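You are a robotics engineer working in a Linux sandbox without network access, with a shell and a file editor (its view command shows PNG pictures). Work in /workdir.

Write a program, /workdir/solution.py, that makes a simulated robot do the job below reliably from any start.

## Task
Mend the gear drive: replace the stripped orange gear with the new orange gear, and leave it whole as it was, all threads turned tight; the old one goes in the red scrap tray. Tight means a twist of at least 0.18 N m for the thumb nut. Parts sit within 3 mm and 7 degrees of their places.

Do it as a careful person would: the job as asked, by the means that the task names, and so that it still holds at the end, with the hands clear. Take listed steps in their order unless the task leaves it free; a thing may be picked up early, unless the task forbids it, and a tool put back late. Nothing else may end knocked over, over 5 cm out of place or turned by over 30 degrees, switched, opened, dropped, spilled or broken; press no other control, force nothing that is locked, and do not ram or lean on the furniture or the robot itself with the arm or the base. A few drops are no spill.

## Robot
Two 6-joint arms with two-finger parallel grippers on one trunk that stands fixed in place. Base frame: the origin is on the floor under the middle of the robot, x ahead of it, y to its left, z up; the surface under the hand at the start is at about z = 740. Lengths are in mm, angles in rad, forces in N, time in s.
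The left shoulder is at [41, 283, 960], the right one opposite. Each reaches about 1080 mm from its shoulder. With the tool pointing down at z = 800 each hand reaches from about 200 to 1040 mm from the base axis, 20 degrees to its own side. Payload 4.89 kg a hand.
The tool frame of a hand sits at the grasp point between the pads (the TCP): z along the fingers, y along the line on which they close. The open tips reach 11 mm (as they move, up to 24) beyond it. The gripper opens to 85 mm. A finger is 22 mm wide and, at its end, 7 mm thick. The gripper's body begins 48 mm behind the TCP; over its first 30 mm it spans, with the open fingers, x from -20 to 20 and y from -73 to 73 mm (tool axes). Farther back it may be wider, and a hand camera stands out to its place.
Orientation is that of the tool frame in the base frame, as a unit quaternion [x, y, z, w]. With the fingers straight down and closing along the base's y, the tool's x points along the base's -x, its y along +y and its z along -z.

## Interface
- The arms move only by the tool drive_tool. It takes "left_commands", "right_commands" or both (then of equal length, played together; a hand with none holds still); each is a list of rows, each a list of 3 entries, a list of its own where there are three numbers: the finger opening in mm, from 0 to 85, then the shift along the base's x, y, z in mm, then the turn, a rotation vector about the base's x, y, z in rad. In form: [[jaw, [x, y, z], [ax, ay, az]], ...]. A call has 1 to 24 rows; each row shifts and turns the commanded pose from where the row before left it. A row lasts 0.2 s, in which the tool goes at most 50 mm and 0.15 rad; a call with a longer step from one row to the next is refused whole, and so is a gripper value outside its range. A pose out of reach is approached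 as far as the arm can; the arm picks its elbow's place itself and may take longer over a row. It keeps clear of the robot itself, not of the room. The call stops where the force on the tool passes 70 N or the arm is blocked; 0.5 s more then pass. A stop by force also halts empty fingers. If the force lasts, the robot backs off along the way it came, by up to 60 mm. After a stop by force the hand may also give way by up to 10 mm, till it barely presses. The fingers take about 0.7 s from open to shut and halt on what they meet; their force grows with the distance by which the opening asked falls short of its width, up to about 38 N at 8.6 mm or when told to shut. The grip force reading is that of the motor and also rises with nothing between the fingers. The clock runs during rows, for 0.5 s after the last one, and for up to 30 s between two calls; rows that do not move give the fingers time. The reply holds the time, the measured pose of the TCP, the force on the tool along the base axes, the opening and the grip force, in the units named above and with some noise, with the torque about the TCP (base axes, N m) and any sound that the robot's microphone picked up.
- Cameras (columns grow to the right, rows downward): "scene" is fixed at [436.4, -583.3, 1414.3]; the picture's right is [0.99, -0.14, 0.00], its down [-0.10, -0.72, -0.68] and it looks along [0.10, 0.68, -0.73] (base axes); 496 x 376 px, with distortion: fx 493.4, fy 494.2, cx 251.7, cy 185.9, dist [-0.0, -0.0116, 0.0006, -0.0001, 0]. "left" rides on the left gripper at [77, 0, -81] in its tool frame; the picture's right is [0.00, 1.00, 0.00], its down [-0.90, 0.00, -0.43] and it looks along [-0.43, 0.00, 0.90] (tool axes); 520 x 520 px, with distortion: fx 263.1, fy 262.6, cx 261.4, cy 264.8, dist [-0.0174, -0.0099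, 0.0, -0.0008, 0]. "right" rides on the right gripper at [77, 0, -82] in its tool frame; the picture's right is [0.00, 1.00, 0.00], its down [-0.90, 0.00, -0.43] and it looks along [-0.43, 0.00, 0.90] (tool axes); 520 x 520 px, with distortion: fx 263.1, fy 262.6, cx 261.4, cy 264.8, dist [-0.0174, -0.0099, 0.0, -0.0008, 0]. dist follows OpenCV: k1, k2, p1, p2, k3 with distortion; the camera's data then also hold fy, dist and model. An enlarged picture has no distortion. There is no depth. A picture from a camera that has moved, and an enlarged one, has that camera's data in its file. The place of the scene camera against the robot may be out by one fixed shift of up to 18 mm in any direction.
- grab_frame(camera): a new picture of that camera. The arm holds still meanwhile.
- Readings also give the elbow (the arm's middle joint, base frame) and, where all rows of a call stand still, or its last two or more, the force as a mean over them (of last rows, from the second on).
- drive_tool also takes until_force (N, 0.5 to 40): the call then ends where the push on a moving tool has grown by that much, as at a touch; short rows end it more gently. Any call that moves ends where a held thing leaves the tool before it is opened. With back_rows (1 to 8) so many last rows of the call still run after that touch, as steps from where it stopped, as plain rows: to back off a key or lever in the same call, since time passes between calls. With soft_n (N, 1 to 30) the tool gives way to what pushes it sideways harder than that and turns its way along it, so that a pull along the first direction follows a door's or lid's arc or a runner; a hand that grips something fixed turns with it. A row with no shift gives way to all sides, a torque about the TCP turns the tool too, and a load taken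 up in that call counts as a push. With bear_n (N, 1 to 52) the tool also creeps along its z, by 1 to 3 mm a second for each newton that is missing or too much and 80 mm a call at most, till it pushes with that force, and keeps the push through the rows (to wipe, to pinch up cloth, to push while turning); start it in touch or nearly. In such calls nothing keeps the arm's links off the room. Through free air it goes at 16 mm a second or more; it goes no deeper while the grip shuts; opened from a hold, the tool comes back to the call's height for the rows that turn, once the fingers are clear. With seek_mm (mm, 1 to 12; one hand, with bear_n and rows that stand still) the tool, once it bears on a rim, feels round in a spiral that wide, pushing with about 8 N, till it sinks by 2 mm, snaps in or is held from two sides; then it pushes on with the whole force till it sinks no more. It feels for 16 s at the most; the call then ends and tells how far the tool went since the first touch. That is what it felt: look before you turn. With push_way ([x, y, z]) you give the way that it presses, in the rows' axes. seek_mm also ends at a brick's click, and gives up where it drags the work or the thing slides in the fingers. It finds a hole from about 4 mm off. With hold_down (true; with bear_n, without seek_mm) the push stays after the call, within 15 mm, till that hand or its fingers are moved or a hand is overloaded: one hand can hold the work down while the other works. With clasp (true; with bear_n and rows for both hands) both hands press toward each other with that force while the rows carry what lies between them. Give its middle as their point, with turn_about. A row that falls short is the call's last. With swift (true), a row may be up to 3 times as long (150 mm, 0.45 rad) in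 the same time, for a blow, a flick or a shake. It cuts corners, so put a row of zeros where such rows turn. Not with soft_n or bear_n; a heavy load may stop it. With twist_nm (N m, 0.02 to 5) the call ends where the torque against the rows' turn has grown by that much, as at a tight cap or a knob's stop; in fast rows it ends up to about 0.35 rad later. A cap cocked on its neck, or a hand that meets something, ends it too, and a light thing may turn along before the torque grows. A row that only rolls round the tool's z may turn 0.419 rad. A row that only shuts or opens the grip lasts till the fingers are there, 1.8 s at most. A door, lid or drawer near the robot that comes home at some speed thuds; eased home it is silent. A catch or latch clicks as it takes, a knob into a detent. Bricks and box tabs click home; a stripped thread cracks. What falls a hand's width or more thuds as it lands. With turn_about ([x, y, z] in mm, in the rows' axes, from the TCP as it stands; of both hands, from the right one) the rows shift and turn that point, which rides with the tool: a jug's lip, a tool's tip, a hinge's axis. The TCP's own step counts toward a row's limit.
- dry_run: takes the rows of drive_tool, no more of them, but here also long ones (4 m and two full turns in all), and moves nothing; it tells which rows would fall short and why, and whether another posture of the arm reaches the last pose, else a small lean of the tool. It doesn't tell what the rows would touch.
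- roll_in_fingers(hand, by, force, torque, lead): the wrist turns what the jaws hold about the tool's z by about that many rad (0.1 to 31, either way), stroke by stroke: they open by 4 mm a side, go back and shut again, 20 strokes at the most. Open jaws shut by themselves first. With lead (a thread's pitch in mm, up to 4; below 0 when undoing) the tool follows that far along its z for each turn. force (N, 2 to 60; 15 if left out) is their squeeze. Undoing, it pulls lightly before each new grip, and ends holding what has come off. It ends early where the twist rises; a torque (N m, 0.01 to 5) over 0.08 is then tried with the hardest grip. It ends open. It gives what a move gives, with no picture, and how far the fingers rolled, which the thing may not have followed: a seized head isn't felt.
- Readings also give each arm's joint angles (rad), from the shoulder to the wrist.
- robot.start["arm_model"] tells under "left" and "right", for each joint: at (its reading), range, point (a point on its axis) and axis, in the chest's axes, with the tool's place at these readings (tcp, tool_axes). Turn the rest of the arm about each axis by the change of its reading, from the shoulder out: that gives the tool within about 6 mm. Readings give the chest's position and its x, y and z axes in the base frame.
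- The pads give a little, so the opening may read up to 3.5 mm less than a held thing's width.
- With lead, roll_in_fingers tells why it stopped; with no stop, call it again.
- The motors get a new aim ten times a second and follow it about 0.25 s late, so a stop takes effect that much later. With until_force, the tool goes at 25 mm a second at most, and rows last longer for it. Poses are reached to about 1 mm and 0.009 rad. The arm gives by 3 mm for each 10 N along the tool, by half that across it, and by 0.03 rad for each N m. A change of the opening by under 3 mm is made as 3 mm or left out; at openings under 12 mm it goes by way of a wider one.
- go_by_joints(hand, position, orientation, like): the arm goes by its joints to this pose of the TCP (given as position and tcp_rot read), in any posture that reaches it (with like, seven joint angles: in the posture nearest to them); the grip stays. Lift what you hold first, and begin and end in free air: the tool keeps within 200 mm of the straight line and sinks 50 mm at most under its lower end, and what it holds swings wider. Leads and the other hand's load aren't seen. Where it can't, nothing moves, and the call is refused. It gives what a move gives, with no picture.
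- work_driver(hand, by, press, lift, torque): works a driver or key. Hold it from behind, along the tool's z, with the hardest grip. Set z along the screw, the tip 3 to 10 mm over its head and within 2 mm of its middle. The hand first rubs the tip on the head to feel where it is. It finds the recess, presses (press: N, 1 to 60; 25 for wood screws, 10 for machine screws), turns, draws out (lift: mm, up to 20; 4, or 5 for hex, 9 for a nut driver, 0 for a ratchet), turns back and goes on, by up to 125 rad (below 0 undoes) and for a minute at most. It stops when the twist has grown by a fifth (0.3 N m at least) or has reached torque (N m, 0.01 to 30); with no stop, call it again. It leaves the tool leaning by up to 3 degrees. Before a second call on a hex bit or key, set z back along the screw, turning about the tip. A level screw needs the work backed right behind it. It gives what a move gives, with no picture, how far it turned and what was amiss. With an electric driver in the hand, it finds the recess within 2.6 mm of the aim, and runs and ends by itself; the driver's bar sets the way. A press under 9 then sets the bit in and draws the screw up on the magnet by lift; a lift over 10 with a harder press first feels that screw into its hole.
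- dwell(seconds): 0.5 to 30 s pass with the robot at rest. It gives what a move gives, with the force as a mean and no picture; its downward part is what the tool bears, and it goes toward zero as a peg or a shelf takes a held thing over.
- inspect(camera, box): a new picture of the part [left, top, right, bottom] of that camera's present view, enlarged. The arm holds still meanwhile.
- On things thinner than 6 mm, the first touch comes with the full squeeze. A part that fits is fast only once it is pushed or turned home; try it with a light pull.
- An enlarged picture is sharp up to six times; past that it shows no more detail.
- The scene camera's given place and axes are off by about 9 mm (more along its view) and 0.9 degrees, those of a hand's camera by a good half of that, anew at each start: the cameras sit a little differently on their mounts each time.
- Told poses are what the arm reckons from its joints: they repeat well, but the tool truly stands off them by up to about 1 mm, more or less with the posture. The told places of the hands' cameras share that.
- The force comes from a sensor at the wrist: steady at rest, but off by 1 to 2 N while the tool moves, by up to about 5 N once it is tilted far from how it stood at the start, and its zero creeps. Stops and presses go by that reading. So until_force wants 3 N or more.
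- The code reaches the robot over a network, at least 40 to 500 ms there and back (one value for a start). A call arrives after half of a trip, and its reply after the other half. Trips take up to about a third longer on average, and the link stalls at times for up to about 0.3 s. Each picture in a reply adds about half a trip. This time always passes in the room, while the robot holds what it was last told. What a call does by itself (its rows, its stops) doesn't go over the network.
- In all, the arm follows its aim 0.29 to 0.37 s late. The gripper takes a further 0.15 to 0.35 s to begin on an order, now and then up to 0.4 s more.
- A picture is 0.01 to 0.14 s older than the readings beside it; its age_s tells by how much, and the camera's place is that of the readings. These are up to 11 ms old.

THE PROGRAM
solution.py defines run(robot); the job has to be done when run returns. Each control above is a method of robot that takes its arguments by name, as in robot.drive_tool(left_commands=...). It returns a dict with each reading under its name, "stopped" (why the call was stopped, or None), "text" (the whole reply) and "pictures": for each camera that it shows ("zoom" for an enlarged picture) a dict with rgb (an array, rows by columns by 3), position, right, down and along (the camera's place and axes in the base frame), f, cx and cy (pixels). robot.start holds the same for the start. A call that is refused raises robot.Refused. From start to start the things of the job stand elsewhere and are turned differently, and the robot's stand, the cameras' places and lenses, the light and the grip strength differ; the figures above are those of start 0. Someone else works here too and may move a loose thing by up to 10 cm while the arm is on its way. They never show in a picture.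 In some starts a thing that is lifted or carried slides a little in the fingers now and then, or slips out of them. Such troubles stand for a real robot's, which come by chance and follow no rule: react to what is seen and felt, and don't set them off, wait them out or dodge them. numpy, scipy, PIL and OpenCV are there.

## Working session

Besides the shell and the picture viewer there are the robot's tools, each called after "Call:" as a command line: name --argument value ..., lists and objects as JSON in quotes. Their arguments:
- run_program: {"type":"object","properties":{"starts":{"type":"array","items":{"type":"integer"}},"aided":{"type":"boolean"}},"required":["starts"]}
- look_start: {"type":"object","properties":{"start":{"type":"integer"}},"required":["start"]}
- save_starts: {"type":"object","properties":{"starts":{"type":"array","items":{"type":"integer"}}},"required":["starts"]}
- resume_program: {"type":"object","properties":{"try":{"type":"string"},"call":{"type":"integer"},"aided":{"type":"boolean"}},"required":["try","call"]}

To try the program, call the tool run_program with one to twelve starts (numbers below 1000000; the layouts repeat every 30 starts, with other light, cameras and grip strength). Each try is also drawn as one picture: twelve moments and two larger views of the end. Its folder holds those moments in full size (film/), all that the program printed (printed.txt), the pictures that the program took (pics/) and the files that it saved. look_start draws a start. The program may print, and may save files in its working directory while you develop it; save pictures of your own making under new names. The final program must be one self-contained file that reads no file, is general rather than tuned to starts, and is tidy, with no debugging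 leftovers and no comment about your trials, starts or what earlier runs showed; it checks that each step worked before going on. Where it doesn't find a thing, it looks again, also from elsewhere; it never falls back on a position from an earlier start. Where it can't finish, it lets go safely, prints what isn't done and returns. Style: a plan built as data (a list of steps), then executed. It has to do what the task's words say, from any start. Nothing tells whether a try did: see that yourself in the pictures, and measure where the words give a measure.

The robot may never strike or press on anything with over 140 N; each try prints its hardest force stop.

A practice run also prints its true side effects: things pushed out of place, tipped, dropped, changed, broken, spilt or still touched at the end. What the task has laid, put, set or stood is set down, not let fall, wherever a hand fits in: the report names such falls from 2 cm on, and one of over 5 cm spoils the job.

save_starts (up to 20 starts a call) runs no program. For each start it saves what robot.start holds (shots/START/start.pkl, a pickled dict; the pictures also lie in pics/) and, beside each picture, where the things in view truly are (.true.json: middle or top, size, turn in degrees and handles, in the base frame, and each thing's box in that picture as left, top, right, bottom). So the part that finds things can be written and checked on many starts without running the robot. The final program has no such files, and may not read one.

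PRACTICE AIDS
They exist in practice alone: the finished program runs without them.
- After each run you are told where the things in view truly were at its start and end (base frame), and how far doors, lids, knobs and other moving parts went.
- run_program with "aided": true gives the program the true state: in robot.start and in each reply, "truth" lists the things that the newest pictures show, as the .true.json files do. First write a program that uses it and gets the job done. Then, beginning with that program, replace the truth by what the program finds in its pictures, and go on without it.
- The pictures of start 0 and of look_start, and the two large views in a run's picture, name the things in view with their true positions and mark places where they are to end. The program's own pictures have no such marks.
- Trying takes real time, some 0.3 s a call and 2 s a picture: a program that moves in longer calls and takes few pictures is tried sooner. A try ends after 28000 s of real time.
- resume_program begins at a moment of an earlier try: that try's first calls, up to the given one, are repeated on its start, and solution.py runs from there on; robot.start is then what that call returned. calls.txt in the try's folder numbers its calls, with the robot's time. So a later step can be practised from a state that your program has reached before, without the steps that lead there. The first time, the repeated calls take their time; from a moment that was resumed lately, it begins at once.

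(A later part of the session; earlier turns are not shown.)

Call:
run_program --starts '[3310,3341,3372,3403,3434,3465,3496,3527,3558,3589]'

```text
start 3310: the program ran to its end; ended at 909 s after 528 calls; force stops 0; side effects: none; picture: runs/037_start3310/film.png
truly, at the start (base frame, mm): small green gear middle [490.0, -63.0, 782.0], turned -70.0 degrees; new orange gear middle [380.0, -287.0, 752.0], turned -74.0 degrees; large blue gear middle [490.0, -156.0, 782.0], turned -90.0 degrees; wooden strip middle [490.0, -110.0, 792.0], turned -90.0 degrees; thumb nut middle [490.0, -18.0, 802.0], turned -90.0 degrees; thumb nut middle [490.0, -202.0, 802.0], turned -90.0 degrees; stripped orange gear middle [490.0, -105.0, 782.0], turned -90.0 degrees; red scrap tray top [495.0, 125.0, 752.0], turned -90.0 degrees; red scrap tray middle [495.0, 125.0, 760.0], turned -90.0 degrees; yellow painting t-shirt middle [655.0, 421.0, 775.0], its own corners (two of the hem, then the upper outer ends) [[659.0, 502.0, 742.0], [678.0, 426.0, 741.0], [557.0, 405.0, 741.0], [728.0, 482.0, 743.0]], the middle of its top edge [602.0, 329.0, 742.0], 17% lying open; gear drive leaflet middle [750.0, -81.0, 873.0], turned -83.0 degrees; folded red t-shirt middle [660.0, -653.0, 771.0], turned -89.0 degrees; folded blue t-shirt middle [669.0, -648.0, 750.0], turned -91.0 degrees; drive base middle [490.0, -110.0, 777.0], turned -90.0 degrees
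truly, at the end (base frame, mm): small green gear middle [490.0, -63.0, 782.0], turned -70.0 degrees; new orange gear middle [490.0, -105.0, 782.0], turned 30.0 degrees; large blue gear middle [490.0, -156.0, 782.0], turned -90.0 degrees; wooden strip middle [491.0, -108.0, 792.0], turned -90.0 degrees; thumb nut middle [491.0, -17.0, 802.0], turned -77.0 degrees; thumb nut middle [489.0, -201.0, 802.0], turned -67.0 degrees; stripped orange gear middle [495.0, 126.0, 756.0], turned 180.0 degrees; red scrap tray top [495.0, 125.0, 752.0], turned -90.0 degrees; red scrap tray middle [495.0, 125.0, 760.0], turned -90.0 degrees; drive base middle [490.0, -109.0, 777.0], turned -90.0 degrees; black work board middle [455.0, -110.0, 747.0], turned -90.0 degrees; gear drive leaflet middle [750.0, -81.0, 873.0], turned -83.0 degrees
The drive is mended and the stripped gear lies in the scrap tray.

start 3341: the program ran to its end; ended at 826 s after 544 calls; force stops 0; side effects: none; picture: runs/037_start3341/film.png
truly, at the start (base frame, mm): small green gear middle [490.0, -63.0, 782.0], turned -70.0 degrees; new orange gear middle [582.0, -170.0, 752.0], turned 15.0 degrees; large blue gear middle [490.0, -157.0, 782.0], turned -90.0 degrees; wooden strip middle [490.0, -110.0, 792.0], turned -90.0 degrees; thumb nut middle [490.0, -18.0, 802.0], turned -90.0 degrees; thumb nut middle [490.0, -202.0, 802.0], turned -90.0 degrees; stripped orange gear middle [490.0, -106.0, 782.0], turned -90.0 degrees; red scrap tray top [495.0, 125.0, 752.0], turned -90.0 degrees; gear drive leaflet middle [796.0, -55.0, 873.0], turned -101.0 degrees; red scrap tray middle [495.0, 125.0, 760.0], turned -90.0 degrees; drive base middle [490.0, -110.0, 777.0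], turned -90.0 degrees; black work board middle [455.0, -110.0, 747.0], turned -90.0 degrees; yellow painting t-shirt middle [655.0, 421.0, 775.0], its own corners (two of the hem, then the upper outer ends) [[660.0, 502.0, 742.0], [678.0, 426.0, 741.0], [557.0, 405.0, 741.0], [728.0, 482.0, 743.0]], the middle of its top edge [602.0, 329.0, 742.0], 17% lying open; folded red t-shirt middle [660.0, -653.0, 771.0], turned -89.0 degrees
truly, at the end (base frame, mm): small green gear middle [490.0, -64.0, 782.0], turned -70.0 degrees; new orange gear middle [490.0, -106.0, 782.0], turned 120.0 degrees; large blue gear middle [490.0, -156.0, 782.0], turned -90.0 degrees; wooden strip middle [489.0, -111.0, 792.0], turned -90.0 degrees; thumb nut middle [491.0, -18.0, 802.0], turned -75.0 degrees; thumb nut middle [489.0, -202.0, 802.0], turned -72.0 degrees; stripped orange gear middle [495.0, 125.0, 756.0], turned 180.0 degrees; red scrap tray top [495.0, 125.0, 752.0], turned -90.0 degrees; red scrap tray middle [495.0, 125.0, 760.0], turned -90.0 degrees; drive base middle [490.0, -110.0, 777.0], turned -90.0 degrees; black work board middle [455.0, -110.0, 747.0], turned -90.0 degrees; gear drive leaflet middle [796.0, -55.0, 873.0], turned -101.0 degrees
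The drive is mended and the stripped gear lies in the scrap tray.

start 3372: the program ran to its end; ended at 1036 s after 569 calls; force stops 0; side effects: none; picture: runs/037_start3372/film.png
truly, at the start (base frame, mm): small green gear middle [440.0, -113.0, 782.0], turned -70.0 degrees; new orange gear middle [320.0, -362.0, 752.0], turned 160.0 degrees; large blue gear middle [440.0, -206.0, 782.0], turned -90.0 degrees; wooden strip middle [440.0, -160.0, 792.0], turned -90.0 degrees; thumb nut middle [440.0, -68.0, 802.0], turned -90.0 degrees; thumb nut middle [440.0, -252.0, 802.0], turned -90.0 degrees; stripped orange gear middle [440.0, -155.0, 782.0], turned -90.0 degrees; red scrap tray top [445.0, 75.0, 752.0], turned -90.0 degrees; gear drive leaflet middle [736.0, -70.0, 873.0], turned -92.0 degrees; red scrap tray middle [445.0, 75.0, 760.0], turned -90.0 degrees; yellow painting t-shirt middle [605.0, 371.0, 775.0], its own corners (two of the hem, then the upper outer ends) [[609.0, 452.0, 742.0], [628.0, 376.0, 741.0], [507.0, 355.0, 741.0], [678.0, 432.0, 743.0]], the middle of its top edge [552.0, 279.0, 742.0], 17% lying open; folded red t-shirt middle [610.0, -703.0, 771.0], turned -89.0 degrees; folded blue t-shirt middle [619.0, -698.0, 750.0], turned -91.0 degrees; drive base middle [440.0, -160.0, 777.0], turned -90.0 degrees; black work board middle [405.0, -160.0, 747.0], turned -90.0 degrees
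truly, at the end (base frame, mm): small green gear middle [440.0, -114.0, 782.0], turned -70.0 degrees; new orange gear middle [440.0, -157.0, 782.0], turned 60.0 degrees; large blue gear middle [440.0, -207.0, 782.0], turned -91.0 degrees; wooden strip middle [440.0, -161.0, 792.0], turned -91.0 degrees; thumb nut middle [441.0, -68.0, 802.0], turned -78.0 degrees; thumb nut middle [439.0, -252.0, 802.0], turned -67.0 degrees; stripped orange gear middle [446.0, 75.0, 756.0], turned -180.0 degrees; red scrap tray top [445.0, 75.0, 752.0], turned -90.0 degrees; red scrap tray middle [445.0, 75.0, 760.0], turned -90.0 degrees; drive base middle [440.0, -160.0, 777.0], turned -90.0 degrees; gear drive leaflet middle [736.0, -70.0, 873.0], turned -92.0 degrees; black work board middle [405.0, -160.0, 747.0], turned -90.0 degrees; yellow painting t-shirt middle [605.0, 371.0, 775.0], its own corners (two of the hem, then the upper outer ends) [[609.0, 452.0, 742.0], [628.0, 376.0, 741.0], [507.0, 355.0, 741.0], [678.0, 432.0, 743.0]], the middle of its top edge [552.0, 279.0, 742.0], 17% lying open
Trouble while trying to put the new gear on its peg: the arm was stopped (stopped in row 9 (right hand): the held thing left the tool; the commanded pose is now the measured one)
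The drive is mended and the stripped gear lies in the scrap tray.

start 3403: the program ran to its end; ended at 825 s after 523 calls; force stops 0; side effects: none; picture: runs/037_start3403/film.png
truly, at the start (base frame, mm): small green gear middle [540.0, -13.0, 782.0], turned -70.0 degrees; new orange gear middle [454.0, -234.0, 752.0], turned -141.0 degrees; large blue gear middle [540.0, -107.0, 782.0], turned -90.0 degrees; wooden strip middle [540.0, -60.0, 792.0], turned -90.0 degrees; thumb nut middle [540.0, 32.0, 802.0], turned -90.0 degrees; thumb nut middle [540.0, -152.0, 802.0], turned -90.0 degrees; stripped orange gear middle [540.0, -56.0, 782.0], turned -90.0 degrees; red scrap tray top [545.0, 175.0, 752.0], turned -90.0 degrees; yellow painting t-shirt middle [705.0, 471.0, 775.0], its own corners (two of the hem, then the upper outer ends) [[710.0, 552.0, 742.0], [728.0, 476.0, 741.0], [607.0, 455.0, 741.0], [778.0, 532.0, 743.0]], the middle of its top edge [652.0, 379.0, 742.0], 17% lying open; red scrap tray middle [545.0, 175.0, 760.0], turned -90.0 degrees; drive base middle [540.0, -60.0, 777.0], turned -90.0 degrees; black work board middle [505.0, -60.0, 747.0], turned -90.0 degrees; gear drive leaflet middle [846.0, -54.0, 873.0], turned -97.0 degrees
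truly, at the end (base frame, mm): small green gear middle [540.0, -13.0, 782.0], turned -71.0 degrees; new orange gear middle [539.0, -55.0, 782.0], turned -31.0 degrees; large blue gear middle [539.0, -106.0, 782.0], turned -91.0 degrees; wooden strip middle [539.0, -59.0, 792.0], turned -90.0 degrees; thumb nut middle [540.0, 32.0, 802.0], turned -159.0 degrees; thumb nut middle [539.0, -152.0, 802.0], turned -72.0 degrees; stripped orange gear middle [545.0, 176.0, 756.0], turned -180.0 degrees; red scrap tray top [545.0, 175.0, 752.0], turned -90.0 degrees; red scrap tray middle [545.0, 175.0, 760.0], turned -90.0 degrees; drive base middle [540.0, -60.0, 777.0], turned -90.0 degrees; black work board middle [505.0, -60.0, 747.0], turned -90.0 degrees
The drive is mended and the stripped gear lies in the scrap tray.

start 3434: the program ran to its end; ended at 853 s after 526 calls; force stops 0; side effects: none; picture: runs/037_start3434/film.png
truly, at the start (base frame, mm): small green gear middle [440.0, -113.0, 782.0], turned -70.0 degrees; new orange gear middle [388.0, -349.0, 752.0], turned 50.0 degrees; large blue gear middle [440.0, -206.0, 782.0], turned -90.0 degrees; wooden strip middle [440.0, -160.0, 792.0], turned -90.0 degrees; thumb nut middle [440.0, -68.0, 802.0], turned -90.0 degrees; thumb nut middle [440.0, -252.0, 802.0], turned -90.0 degrees; stripped orange gear middle [440.0, -155.0, 782.0], turned -90.0 degrees; red scrap tray top [445.0, 75.0, 752.0], turned -90.0 degrees; gear drive leaflet middle [706.0, -111.0, 873.0], turned -96.0 degrees; red scrap tray middle [445.0, 75.0, 760.0], turned -90.0 degrees; drive base middle [440.0, -160.0, 777.0], turned -90.0 degrees; black work board middle [405.0, -160.0, 747.0],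 turned -90.0 degrees; folded red t-shirt middle [610.0, -703.0, 771.0], turned -89.0 degrees; folded blue t-shirt middle [619.0, -698.0, 750.0], turned -91.0 degrees; yellow painting t-shirt middle [605.0, 371.0, 775.0], its own corners (two of the hem, then the upper outer ends) [[609.0, 452.0, 742.0], [628.0, 376.0, 741.0], [507.0, 355.0, 741.0], [678.0, 432.0, 743.0]], the middle of its top edge [552.0, 279.0, 742.0], 17% lying open
truly, at the end (base frame, mm): small green gear middle [440.0, -113.0, 782.0], turned -71.0 degrees; new orange gear middle [440.0, -156.0, 782.0], turned 119.0 degrees; large blue gear middle [440.0, -206.0, 782.0], turned -91.0 degrees; wooden strip middle [440.0, -159.0, 792.0], turned -90.0 degrees; thumb nut middle [441.0, -68.0, 802.0], turned -69.0 degrees; thumb nut middle [439.0, -252.0, 802.0], turned -71.0 degrees; stripped orange gear middle [445.0, 75.0, 756.0], turned -180.0 degrees; red scrap tray top [445.0, 75.0, 752.0], turned -90.0 degrees; red scrap tray middle [445.0, 75.0, 760.0], turned -90.0 degrees; drive base middle [440.0, -160.0, 777.0], turned -90.0 degrees; gear drive leaflet middle [706.0, -111.0, 873.0], turned -96.0 degrees; black work board middle [405.0, -160.0, 747.0], turned -90.0 degrees; yellow painting t-shirt middle [605.0, 371.0, 775.0], its own corners (two of the hem, then the upper outer ends) [[609.0, 452.0, 742.0], [628.0, 376.0, 741.0], [507.0, 355.0, 741.0], [678.0, 432.0, 743.0]], the middle of its top edge [552.0, 279.0, 742.0], 17% lying open
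The drive is mended and the stripped gear lies in the scrap tray.

start 3465: the program ran to its end; ended at 1007 s after 533 calls; force stops 0; side effects: none; picture: runs/037_start3465/film.png
truly, at the start (base frame, mm): small green gear middle [490.0, -63.0, 782.0], turned -70.0 degrees; new orange gear middle [523.0, -265.0, 752.0], turned 76.0 degrees; large blue gear middle [490.0, -157.0, 782.0], turned -90.0 degrees; wooden strip middle [490.0, -110.0, 792.0], turned -90.0 degrees; thumb nut middle [490.0, -18.0, 802.0], turned -90.0 degrees; thumb nut middle [490.0, -202.0, 802.0], turned -90.0 degrees; stripped orange gear middle [490.0, -106.0, 782.0], turned -90.0 degrees; red scrap tray top [495.0, 125.0, 752.0], turned -90.0 degrees; red scrap tray middle [495.0, 125.0, 760.0], turned -90.0 degrees; yellow painting t-shirt middle [655.0, 421.0, 775.0], its own corners (two of the hem, then the upper outer ends) [[660.0, 502.0, 742.0], [678.0, 426.0, 741.0], [557.0, 405.0, 741.0], [728.0, 482.0, 743.0]], the middle of its top edge [602.0, 329.0, 742.0], 17% lying open; drive base middle [490.0, -110.0, 777.0], turned -90.0 degrees; black work board middle [455.0, -110.0, 747.0], turned -90.0 degrees; gear drive leaflet middle [797.0, -75.0, 873.0], turned -86.0 degrees
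truly, at the end (base frame, mm): small green gear middle [490.0, -63.0, 782.0], turned -71.0 degrees; new orange gear middle [490.0, -105.0, 782.0], turned -151.0 degrees; large blue gear middle [489.0, -156.0, 782.0], turned -91.0 degrees; wooden strip middle [490.0, -109.0, 792.0], turned -91.0 degrees; thumb nut middle [491.0, -18.0, 802.0], turned -146.0 degrees; thumb nut middle [489.0, -202.0, 802.0], turned -77.0 degrees; stripped orange gear middle [495.0, 125.0, 756.0], turned 180.0 degrees; red scrap tray top [495.0, 125.0, 752.0], turned -90.0 degrees; red scrap tray middle [495.0, 125.0, 760.0], turned -90.0 degrees; drive base middle [490.0, -110.0, 777.0], turned -90.0 degrees; black work board middle [455.0, -110.0, 747.0], turned -90.0 degrees
The drive is mended and the stripped gear lies in the scrap tray.

start 3496: the program ran to its end; ended at 1054 s after 554 calls; force stops 0; side effects: none; picture: runs/037_start3496/film.png
truly, at the start (base frame, mm): small green gear middle [490.0, -13.0, 782.0], turned -70.0 degrees; new orange gear middle [368.0, -84.0, 752.0], turned 144.0 degrees; large blue gear middle [490.0, -107.0, 782.0], turned -90.0 degrees; wooden strip middle [490.0, -60.0, 792.0], turned -90.0 degrees; thumb nut middle [490.0, 32.0, 802.0], turned -90.0 degrees; thumb nut middle [490.0, -152.0, 802.0], turned -90.0 degrees; stripped orange gear middle [490.0, -56.0, 782.0], turned -90.0 degrees; red scrap tray top [495.0, 175.0, 752.0], turned -90.0 degrees; drive base middle [490.0, -60.0, 777.0], turned -90.0 degrees; black work board middle [455.0, -60.0, 747.0], turned -90.0 degrees; gear drive leaflet middle [804.0, 66.0, 873.0], turned -100.0 degrees; red scrap tray middle [495.0, 175.0, 760.0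], turned -90.0 degrees; yellow painting t-shirt middle [655.0, 471.0, 775.0], its own corners (two of the hem, then the upper outer ends) [[660.0, 552.0, 742.0], [678.0, 476.0, 741.0], [557.0, 455.0, 741.0], [728.0, 532.0, 743.0]], the middle of its top edge [602.0, 379.0, 742.0], 17% lying open
truly, at the end (base frame, mm): small green gear middle [490.0, -13.0, 782.0], turned -71.0 degrees; new orange gear middle [490.0, -55.0, 782.0], turned -151.0 degrees; large blue gear middle [490.0, -106.0, 782.0], turned -90.0 degrees; wooden strip middle [490.0, -59.0, 792.0], turned -90.0 degrees; thumb nut middle [491.0, 32.0, 802.0], turned -70.0 degrees; thumb nut middle [489.0, -152.0, 802.0], turned -76.0 degrees; stripped orange gear middle [495.0, 174.0, 756.0], turned -180.0 degrees; red scrap tray top [495.0, 175.0, 752.0], turned -90.0 degrees; red scrap tray middle [495.0, 175.0, 760.0], turned -90.0 degrees; drive base middle [490.0, -60.0, 777.0], turned -90.0 degrees; black work board middle [455.0, -60.0, 747.0], turned -90.0 degrees; gear drive leaflet middle [804.0, 66.0, 873.0], turned -100.0 degrees; yellow painting t-shirt middle [655.0, 471.0, 775.0], its own corners (two of the hem, then the upper outer ends) [[660.0, 552.0, 742.0], [678.0, 476.0, 741.0], [557.0, 455.0, 741.0], [728.0, 532.0, 743.0]], the middle of its top edge [602.0, 379.0, 742.0], 17% lying open
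Trouble while trying to put the first nut on its stud: the fingers missed the first nut
The drive is mended and the stripped gear lies in the scrap tray.

start 3527: the program ran to its end; ended at 903 s after 538 calls; force stops 0; side effects: none; picture: runs/037_start3527/film.png
truly, at the start (base frame, mm): small green gear middle [490.0, -63.0, 782.0], turned -70.0 degrees; new orange gear middle [372.0, -261.0, 752.0], turned -31.0 degrees; large blue gear middle [490.0, -157.0, 782.0], turned -90.0 degrees; wooden strip middle [490.0, -110.0, 792.0], turned -90.0 degrees; thumb nut middle [490.0, -18.0, 802.0], turned -90.0 degrees; thumb nut middle [490.0, -202.0, 802.0], turned -90.0 degrees; stripped orange gear middle [490.0, -106.0, 782.0], turned -90.0 degrees; red scrap tray top [495.0, 125.0, 752.0], turned -90.0 degrees; yellow painting t-shirt middle [655.0, 421.0, 775.0], its own corners (two of the hem, then the upper outer ends) [[660.0, 502.0, 742.0], [678.0, 426.0, 741.0], [557.0, 405.0, 741.0], [728.0, 482.0, 743.0]], the middle of its top edge [602.0, 329.0, 742.0], 17% lying open; red scrap tray middle [495.0, 125.0, 760.0], turned -90.0 degrees; gear drive leaflet middle [727.0, -68.0, 873.0], turned -90.0 degrees; drive base middle [490.0, -110.0, 777.0], turned -90.0 degrees; black work board middle [455.0, -110.0, 747.0], turned -90.0 degrees; folded red t-shirt middle [660.0, -653.0, 771.0], turned -89.0 degrees; folded blue t-shirt middle [668.0, -648.0, 750.0], turned -91.0 degrees
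truly, at the end (base frame, mm): small green gear middle [490.0, -63.0, 782.0], turned -70.0 degrees; new orange gear middle [490.0, -106.0, 782.0], turned 30.0 degrees; large blue gear middle [490.0, -156.0, 782.0], turned -90.0 degrees; wooden strip middle [489.0, -110.0, 792.0], turned -91.0 degrees; thumb nut middle [491.0, -18.0, 802.0], turned -147.0 degrees; thumb nut middle [489.0, -202.0, 802.0], turned -65.0 degrees; stripped orange gear middle [495.0, 124.0, 756.0], turned -180.0 degrees; red scrap tray top [495.0, 125.0, 752.0], turned -90.0 degrees; red scrap tray middle [495.0, 125.0, 760.0], turned -90.0 degrees; gear drive leaflet middle [727.0, -68.0, 873.0], turned -90.0 degrees; drive base middle [490.0, -110.0, 777.0], turned -90.0 degrees; black work board middle [455.0, -110.0, 747.0], turned -90.0 degrees
The drive is mended and the stripped gear lies in the scrap tray.

start 3558: the program ran to its end; ended at 856 s after 550 calls; force stops 0; side effects: none; picture: runs/037_start3558/film.png
truly, at the start (base frame, mm): small green gear middle [490.0, -63.0, 782.0], turned -70.0 degrees; new orange gear middle [545.0, -300.0, 752.0], turned -11.0 degrees; large blue gear middle [490.0, -156.0, 782.0], turned -90.0 degrees; wooden strip middle [490.0, -110.0, 792.0], turned -90.0 degrees; thumb nut middle [490.0, -18.0, 802.0], turned -90.0 degrees; thumb nut middle [490.0, -202.0, 802.0], turned -90.0 degrees; stripped orange gear middle [490.0, -105.0, 782.0], turned -90.0 degrees; red scrap tray top [495.0, 125.0, 752.0], turned -90.0 degrees; red scrap tray middle [495.0, 125.0, 760.0], turned -90.0 degrees; yellow painting t-shirt middle [655.0, 421.0, 775.0], its own corners (two of the hem, then the upper outer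 ends) [[659.0, 502.0, 742.0], [678.0, 426.0, 741.0], [557.0, 405.0, 741.0], [728.0, 482.0, 743.0]], the middle of its top edge [602.0, 329.0, 742.0], 17% lying open; drive base middle [490.0, -110.0, 777.0], turned -90.0 degrees; black work board middle [455.0, -110.0, 747.0], turned -90.0 degrees; folded red t-shirt middle [660.0, -653.0, 771.0], turned -89.0 degrees; gear drive leaflet middle [768.0, -59.0, 873.0], turned -89.0 degrees; folded blue t-shirt middle [669.0, -648.0, 750.0], turned -91.0 degrees
truly, at the end (base frame, mm): small green gear middle [490.0, -63.0, 782.0], turned -70.0 degrees; new orange gear middle [490.0, -105.0, 782.0], turned 90.0 degrees; large blue gear middle [490.0, -156.0, 782.0], turned -90.0 degrees; wooden strip middle [490.0, -109.0, 792.0], turned -90.0 degrees; thumb nut middle [491.0, -17.0, 802.0], turned -145.0 degrees; thumb nut middle [489.0, -201.0, 802.0], turned -74.0 degrees; stripped orange gear middle [496.0, 126.0, 756.0], turned -180.0 degrees; red scrap tray top [495.0, 125.0, 752.0], turned -90.0 degrees; red scrap tray middle [495.0, 125.0, 760.0], turned -90.0 degrees; drive base middle [490.0, -109.0, 777.0], turned -90.0 degrees; black work board middle [455.0, -110.0, 747.0], turned -90.0 degrees; gear drive leaflet middle [768.0, -59.0, 873.0], turned -89.0 degrees
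Trouble while trying to put the new gear on its peg: the new gear does not go on as it is held
The drive is mended and the stripped gear lies in the scrap tray.

start 3589: the program ran to its end; ended at 882 s after 559 calls; force stops 0; side effects: none; picture: runs/037_start3589/film.png
truly, at the start (base frame, mm): small green gear middle [490.0, -63.0, 782.0], turned -70.0 degrees; new orange gear middle [519.0, -281.0, 752.0], turned -24.0 degrees; large blue gear middle [490.0, -156.0, 782.0], turned -90.0 degrees; wooden strip middle [490.0, -110.0, 792.0], turned -90.0 degrees; thumb nut middle [490.0, -18.0, 802.0], turned -90.0 degrees; thumb nut middle [490.0, -202.0, 802.0], turned -90.0 degrees; stripped orange gear middle [490.0, -105.0, 782.0], turned -90.0 degrees; red scrap tray top [495.0, 125.0, 752.0], turned -90.0 degrees; red scrap tray middle [495.0, 125.0, 760.0], turned -90.0 degrees; yellow painting t-shirt middle [655.0, 421.0, 775.0], its own corners (two of the hem, then the upper outer ends) [[659.0, 502.0, 742.0], [678.0, 426.0, 741.0], [557.0, 405.0, 741.0], [728.0, 482.0, 743.0]], the middle of its top edge [602.0, 329.0, 742.0], 17% lying open; gear drive leaflet middle [766.0, -54.0, 873.0], turned -100.0 degrees; folded red t-shirt middle [660.0, -653.0, 771.0], turned -89.0 degrees; folded blue t-shirt middle [669.0, -648.0, 750.0], turned -91.0 degrees; drive base middle [490.0, -110.0, 777.0], turned -90.0 degrees; black work board middle [455.0, -110.0, 747.0], turned -90.0 degrees
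truly, at the end (base frame, mm): small green gear middle [490.0, -64.0, 782.0], turned -70.0 degrees; new orange gear middle [490.0, -105.0, 782.0], turned 90.0 degrees; large blue gear middle [490.0, -156.0, 782.0], turned -90.0 degrees; wooden strip middle [490.0, -110.0, 792.0], turned -90.0 degrees; thumb nut middle [491.0, -18.0, 802.0], turned -76.0 degrees; thumb nut middle [489.0, -202.0, 802.0], turned -77.0 degrees; stripped orange gear middle [496.0, 125.0, 756.0], turned -180.0 degrees; red scrap tray top [495.0, 125.0, 752.0], turned -90.0 degrees; red scrap tray middle [495.0, 125.0, 760.0], turned -90.0 degrees; drive base middle [490.0, -110.0, 777.0], turned -90.0 degrees; gear drive leaflet middle [766.0, -54.0, 873.0], turned -100.0 degrees; black work board middle [455.0, -110.0, 747.0], turned -90.0 degrees
The drive is mended and the stripped gear lies in the scrap tray.
```

View /workdir/runs/037_start3372/film.png

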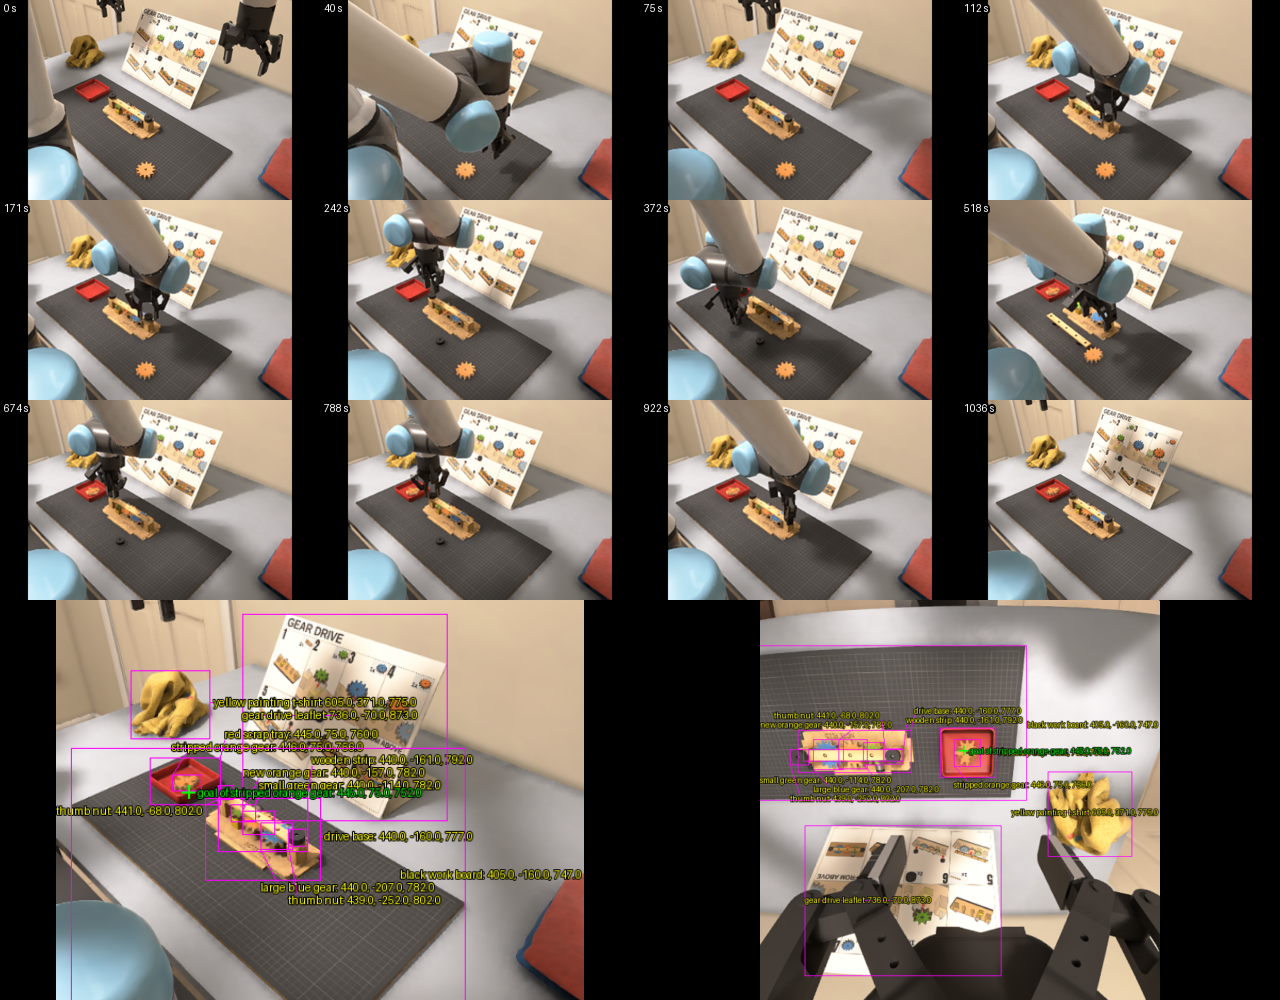

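View /workdir/runs/037_start3496/film.png

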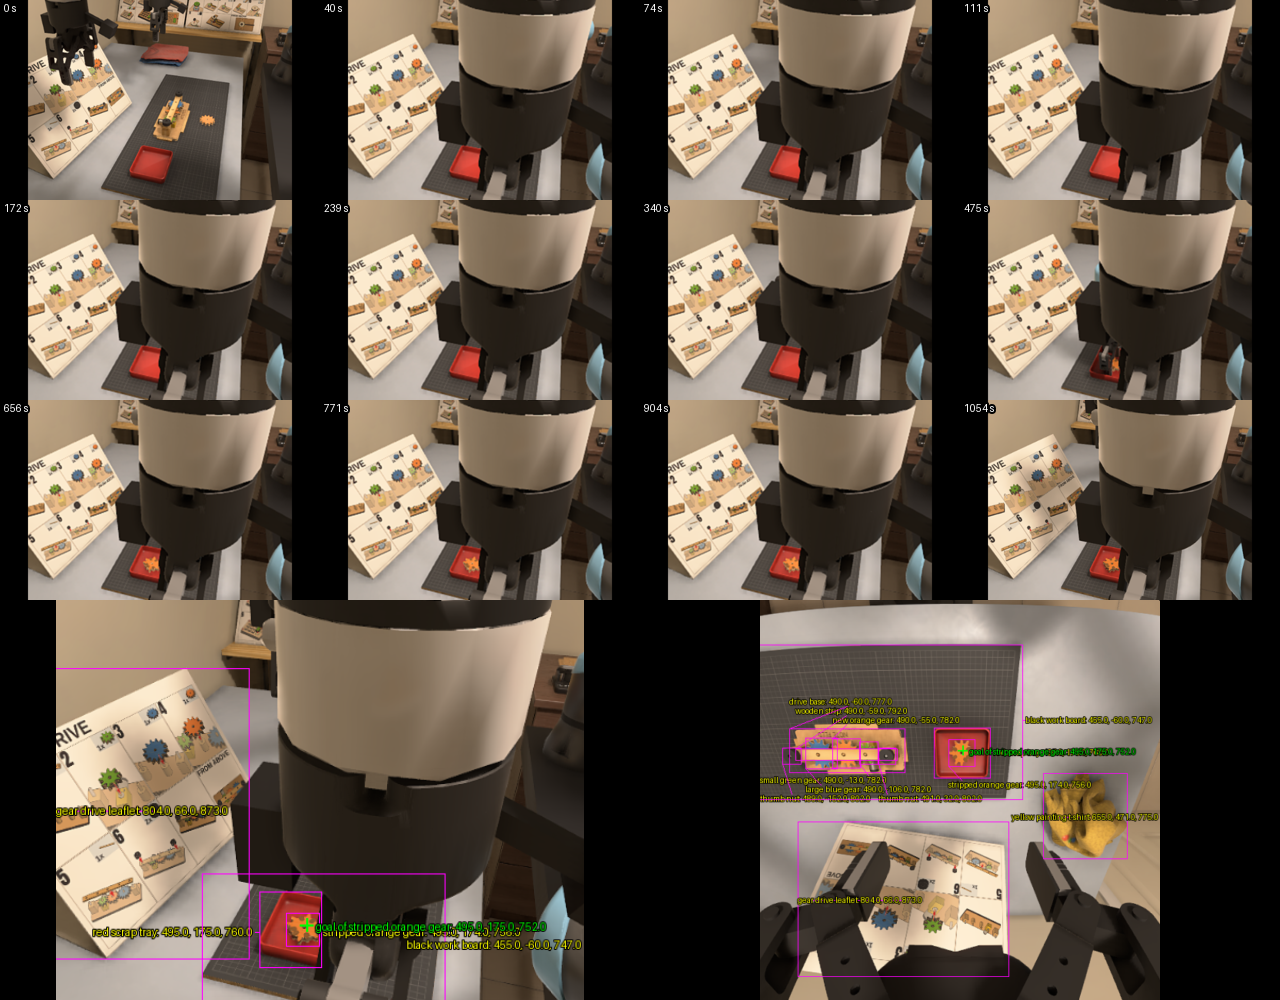

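```bash
cd /workdir/runs; tail -40 037_start3403/calls.txt | cut -c1-260; grep -n "def tighten" -A70 ../solution.py | head -150
```

```text
484 783.0 s dwell
485 783.9 s drive_tool
486 785.0 s dwell
487 786.2 s dwell
488 787.1 s drive_tool
489 788.3 s dwell
490 789.5 s dwell
491 790.4 s drive_tool
492 791.5 s dwell
493 792.7 s dwell
494 793.6 s drive_tool
495 794.8 s dwell
496 795.9 s dwell
497 796.8 s drive_tool
498 797.9 s dwell
499 799.1 s dwell
500 800.0 s drive_tool
501 801.1 s dwell
502 802.3 s dwell
503 803.2 s drive_tool
504 804.3 s dwell
505 805.4 s dwell
506 806.4 s drive_tool
507 807.5 s dwell
508 808.6 s dwell
509 809.6 s drive_tool
510 810.7 s dwell
511 811.8 s dwell
512 812.0 s inspect
513 813.6 s drive_tool
514 815.0 s drive_tool
515 816.9 s drive_tool
516 817.1 s inspect
517 817.3 s inspect
518 817.5 s inspect
519 820.4 s drive_tool
520 820.5 s inspect
521 822.1 s drive_tool
522 822.3 s inspect
523 824.5 s drive_tool
1587:    def tighten(self, name):
1588-        """Turn a nut in small steps until it withstands a steady twist.
1589-
1590-        Fingers that sit on its corners slip round to its flats, where they can bear much more.
1591-        """
1592-        nut, hand = self.parts[name], self.hand
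1593-        if hand.pose.t[2] > self.floor + TIGHT_NUT_TOP + 25:
1594-            self.straddle(nut, TIGHT_NUT_TOP + 12)
1595-        for wanted in TIGHTENING:
1596-            hand.grip(NUT.width + 12)
1597-            self.nut_top(nut)
1598-            self.wind_back(nut, -1, TIGHT_NUT_TOP + 12, swing=2.0)
1599-            zero = hand.steady_twist()
1600-            self.grip_nut(nut)
1601-            for _ in range(28):
1602-                hand.drive(hand.roll_rows(-0.07))
1603-                twist = hand.steady_twist() - zero
1604-                if twist > wanted and self.nut_top(nut) < TIGHT_NUT_TOP + 1.0:
1605-                    hand.grip(NUT.width + 15)
1606-                    self.rise()
1607-                    return
1608-        raise Trouble(f"the {name} does not get tight")
1609-
1610-    def check_fitted(self, *names):
1611-        """See that parts are in their places on the drive."""
1612-        views = self.look_at_drive()
1613-        for part in map(self.parts.get, names):
1614-            home = self.seat(part, part.home_top)
1615-            pose = locate(views, part.kind, home, 5.0, spread=2 * DEG if part.kind is STRIP else np.inf)
1616-            if pose is None or np.linalg.norm(pose.t - home.t) > 2.5 or pose.tilt > LEVEL:
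1617-                raise Trouble(f"the {part.name} is not in its place")
1618-            if part.kind is STRIP and abs((home.inverse() * pose).yaw) > 3 * DEG:
1619-                raise Trouble(f"the {part.name} is the wrong way round")
1620-            part.pose = pose
1621-
1622-    def withdraw(self):
1623-        self.clear_view()
1624-        self.travel(Pose.level(self.hand.pose.t[0] - 60, self.hand.pose.t[1], self.floor + OVERVIEW))
1625-
1626-    # ---- when something goes wrong
1627-
1628-    def recover(self):
1629-        """Get the hand clear after a trouble, keeping hold of what it still has."""
1630-        hand = self.hand
1631-        try:
1632-            hand.read(self.robot.dwell(seconds=0.5))
1633-            self.check_hold()
1634-        except Trouble:
1635-            pass
1636-        if self.carried is None and hand.gap > 3:
1637-            hand.play(hand.grip_row(min(OPEN, max(hand.jaw, hand.gap + 10 * (hand.jaw < hand.gap - 2)))))
1638-        if hand.pose.t[2] < self.carry_height - 3:
1639-            hand.feel(self.carry_height - hand.pose.t[2], 5, force=10)
1640-
1641-    def give_up(self):
1642-        """Put down what is held, and clear the hand."""
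1643-        for action in (self.put_on_board, self.put_on_board, self.put_down_here):
1644-            if self.carried is not None:
1645-                try:
1646-                    action()
1647-                except Exception:
1648-                    self.recover()
1649-        try:
1650-            self.withdraw()
1651-        except Exception as trouble:
1652-            print(f"The hand is not clear: {trouble}")
1653-
1654-    def put_down_here(self):
1655-        self.hand.feel(TABLE_TOP - self.hand.pose.t[2], 2)
1656-        self.release()
1657-
```

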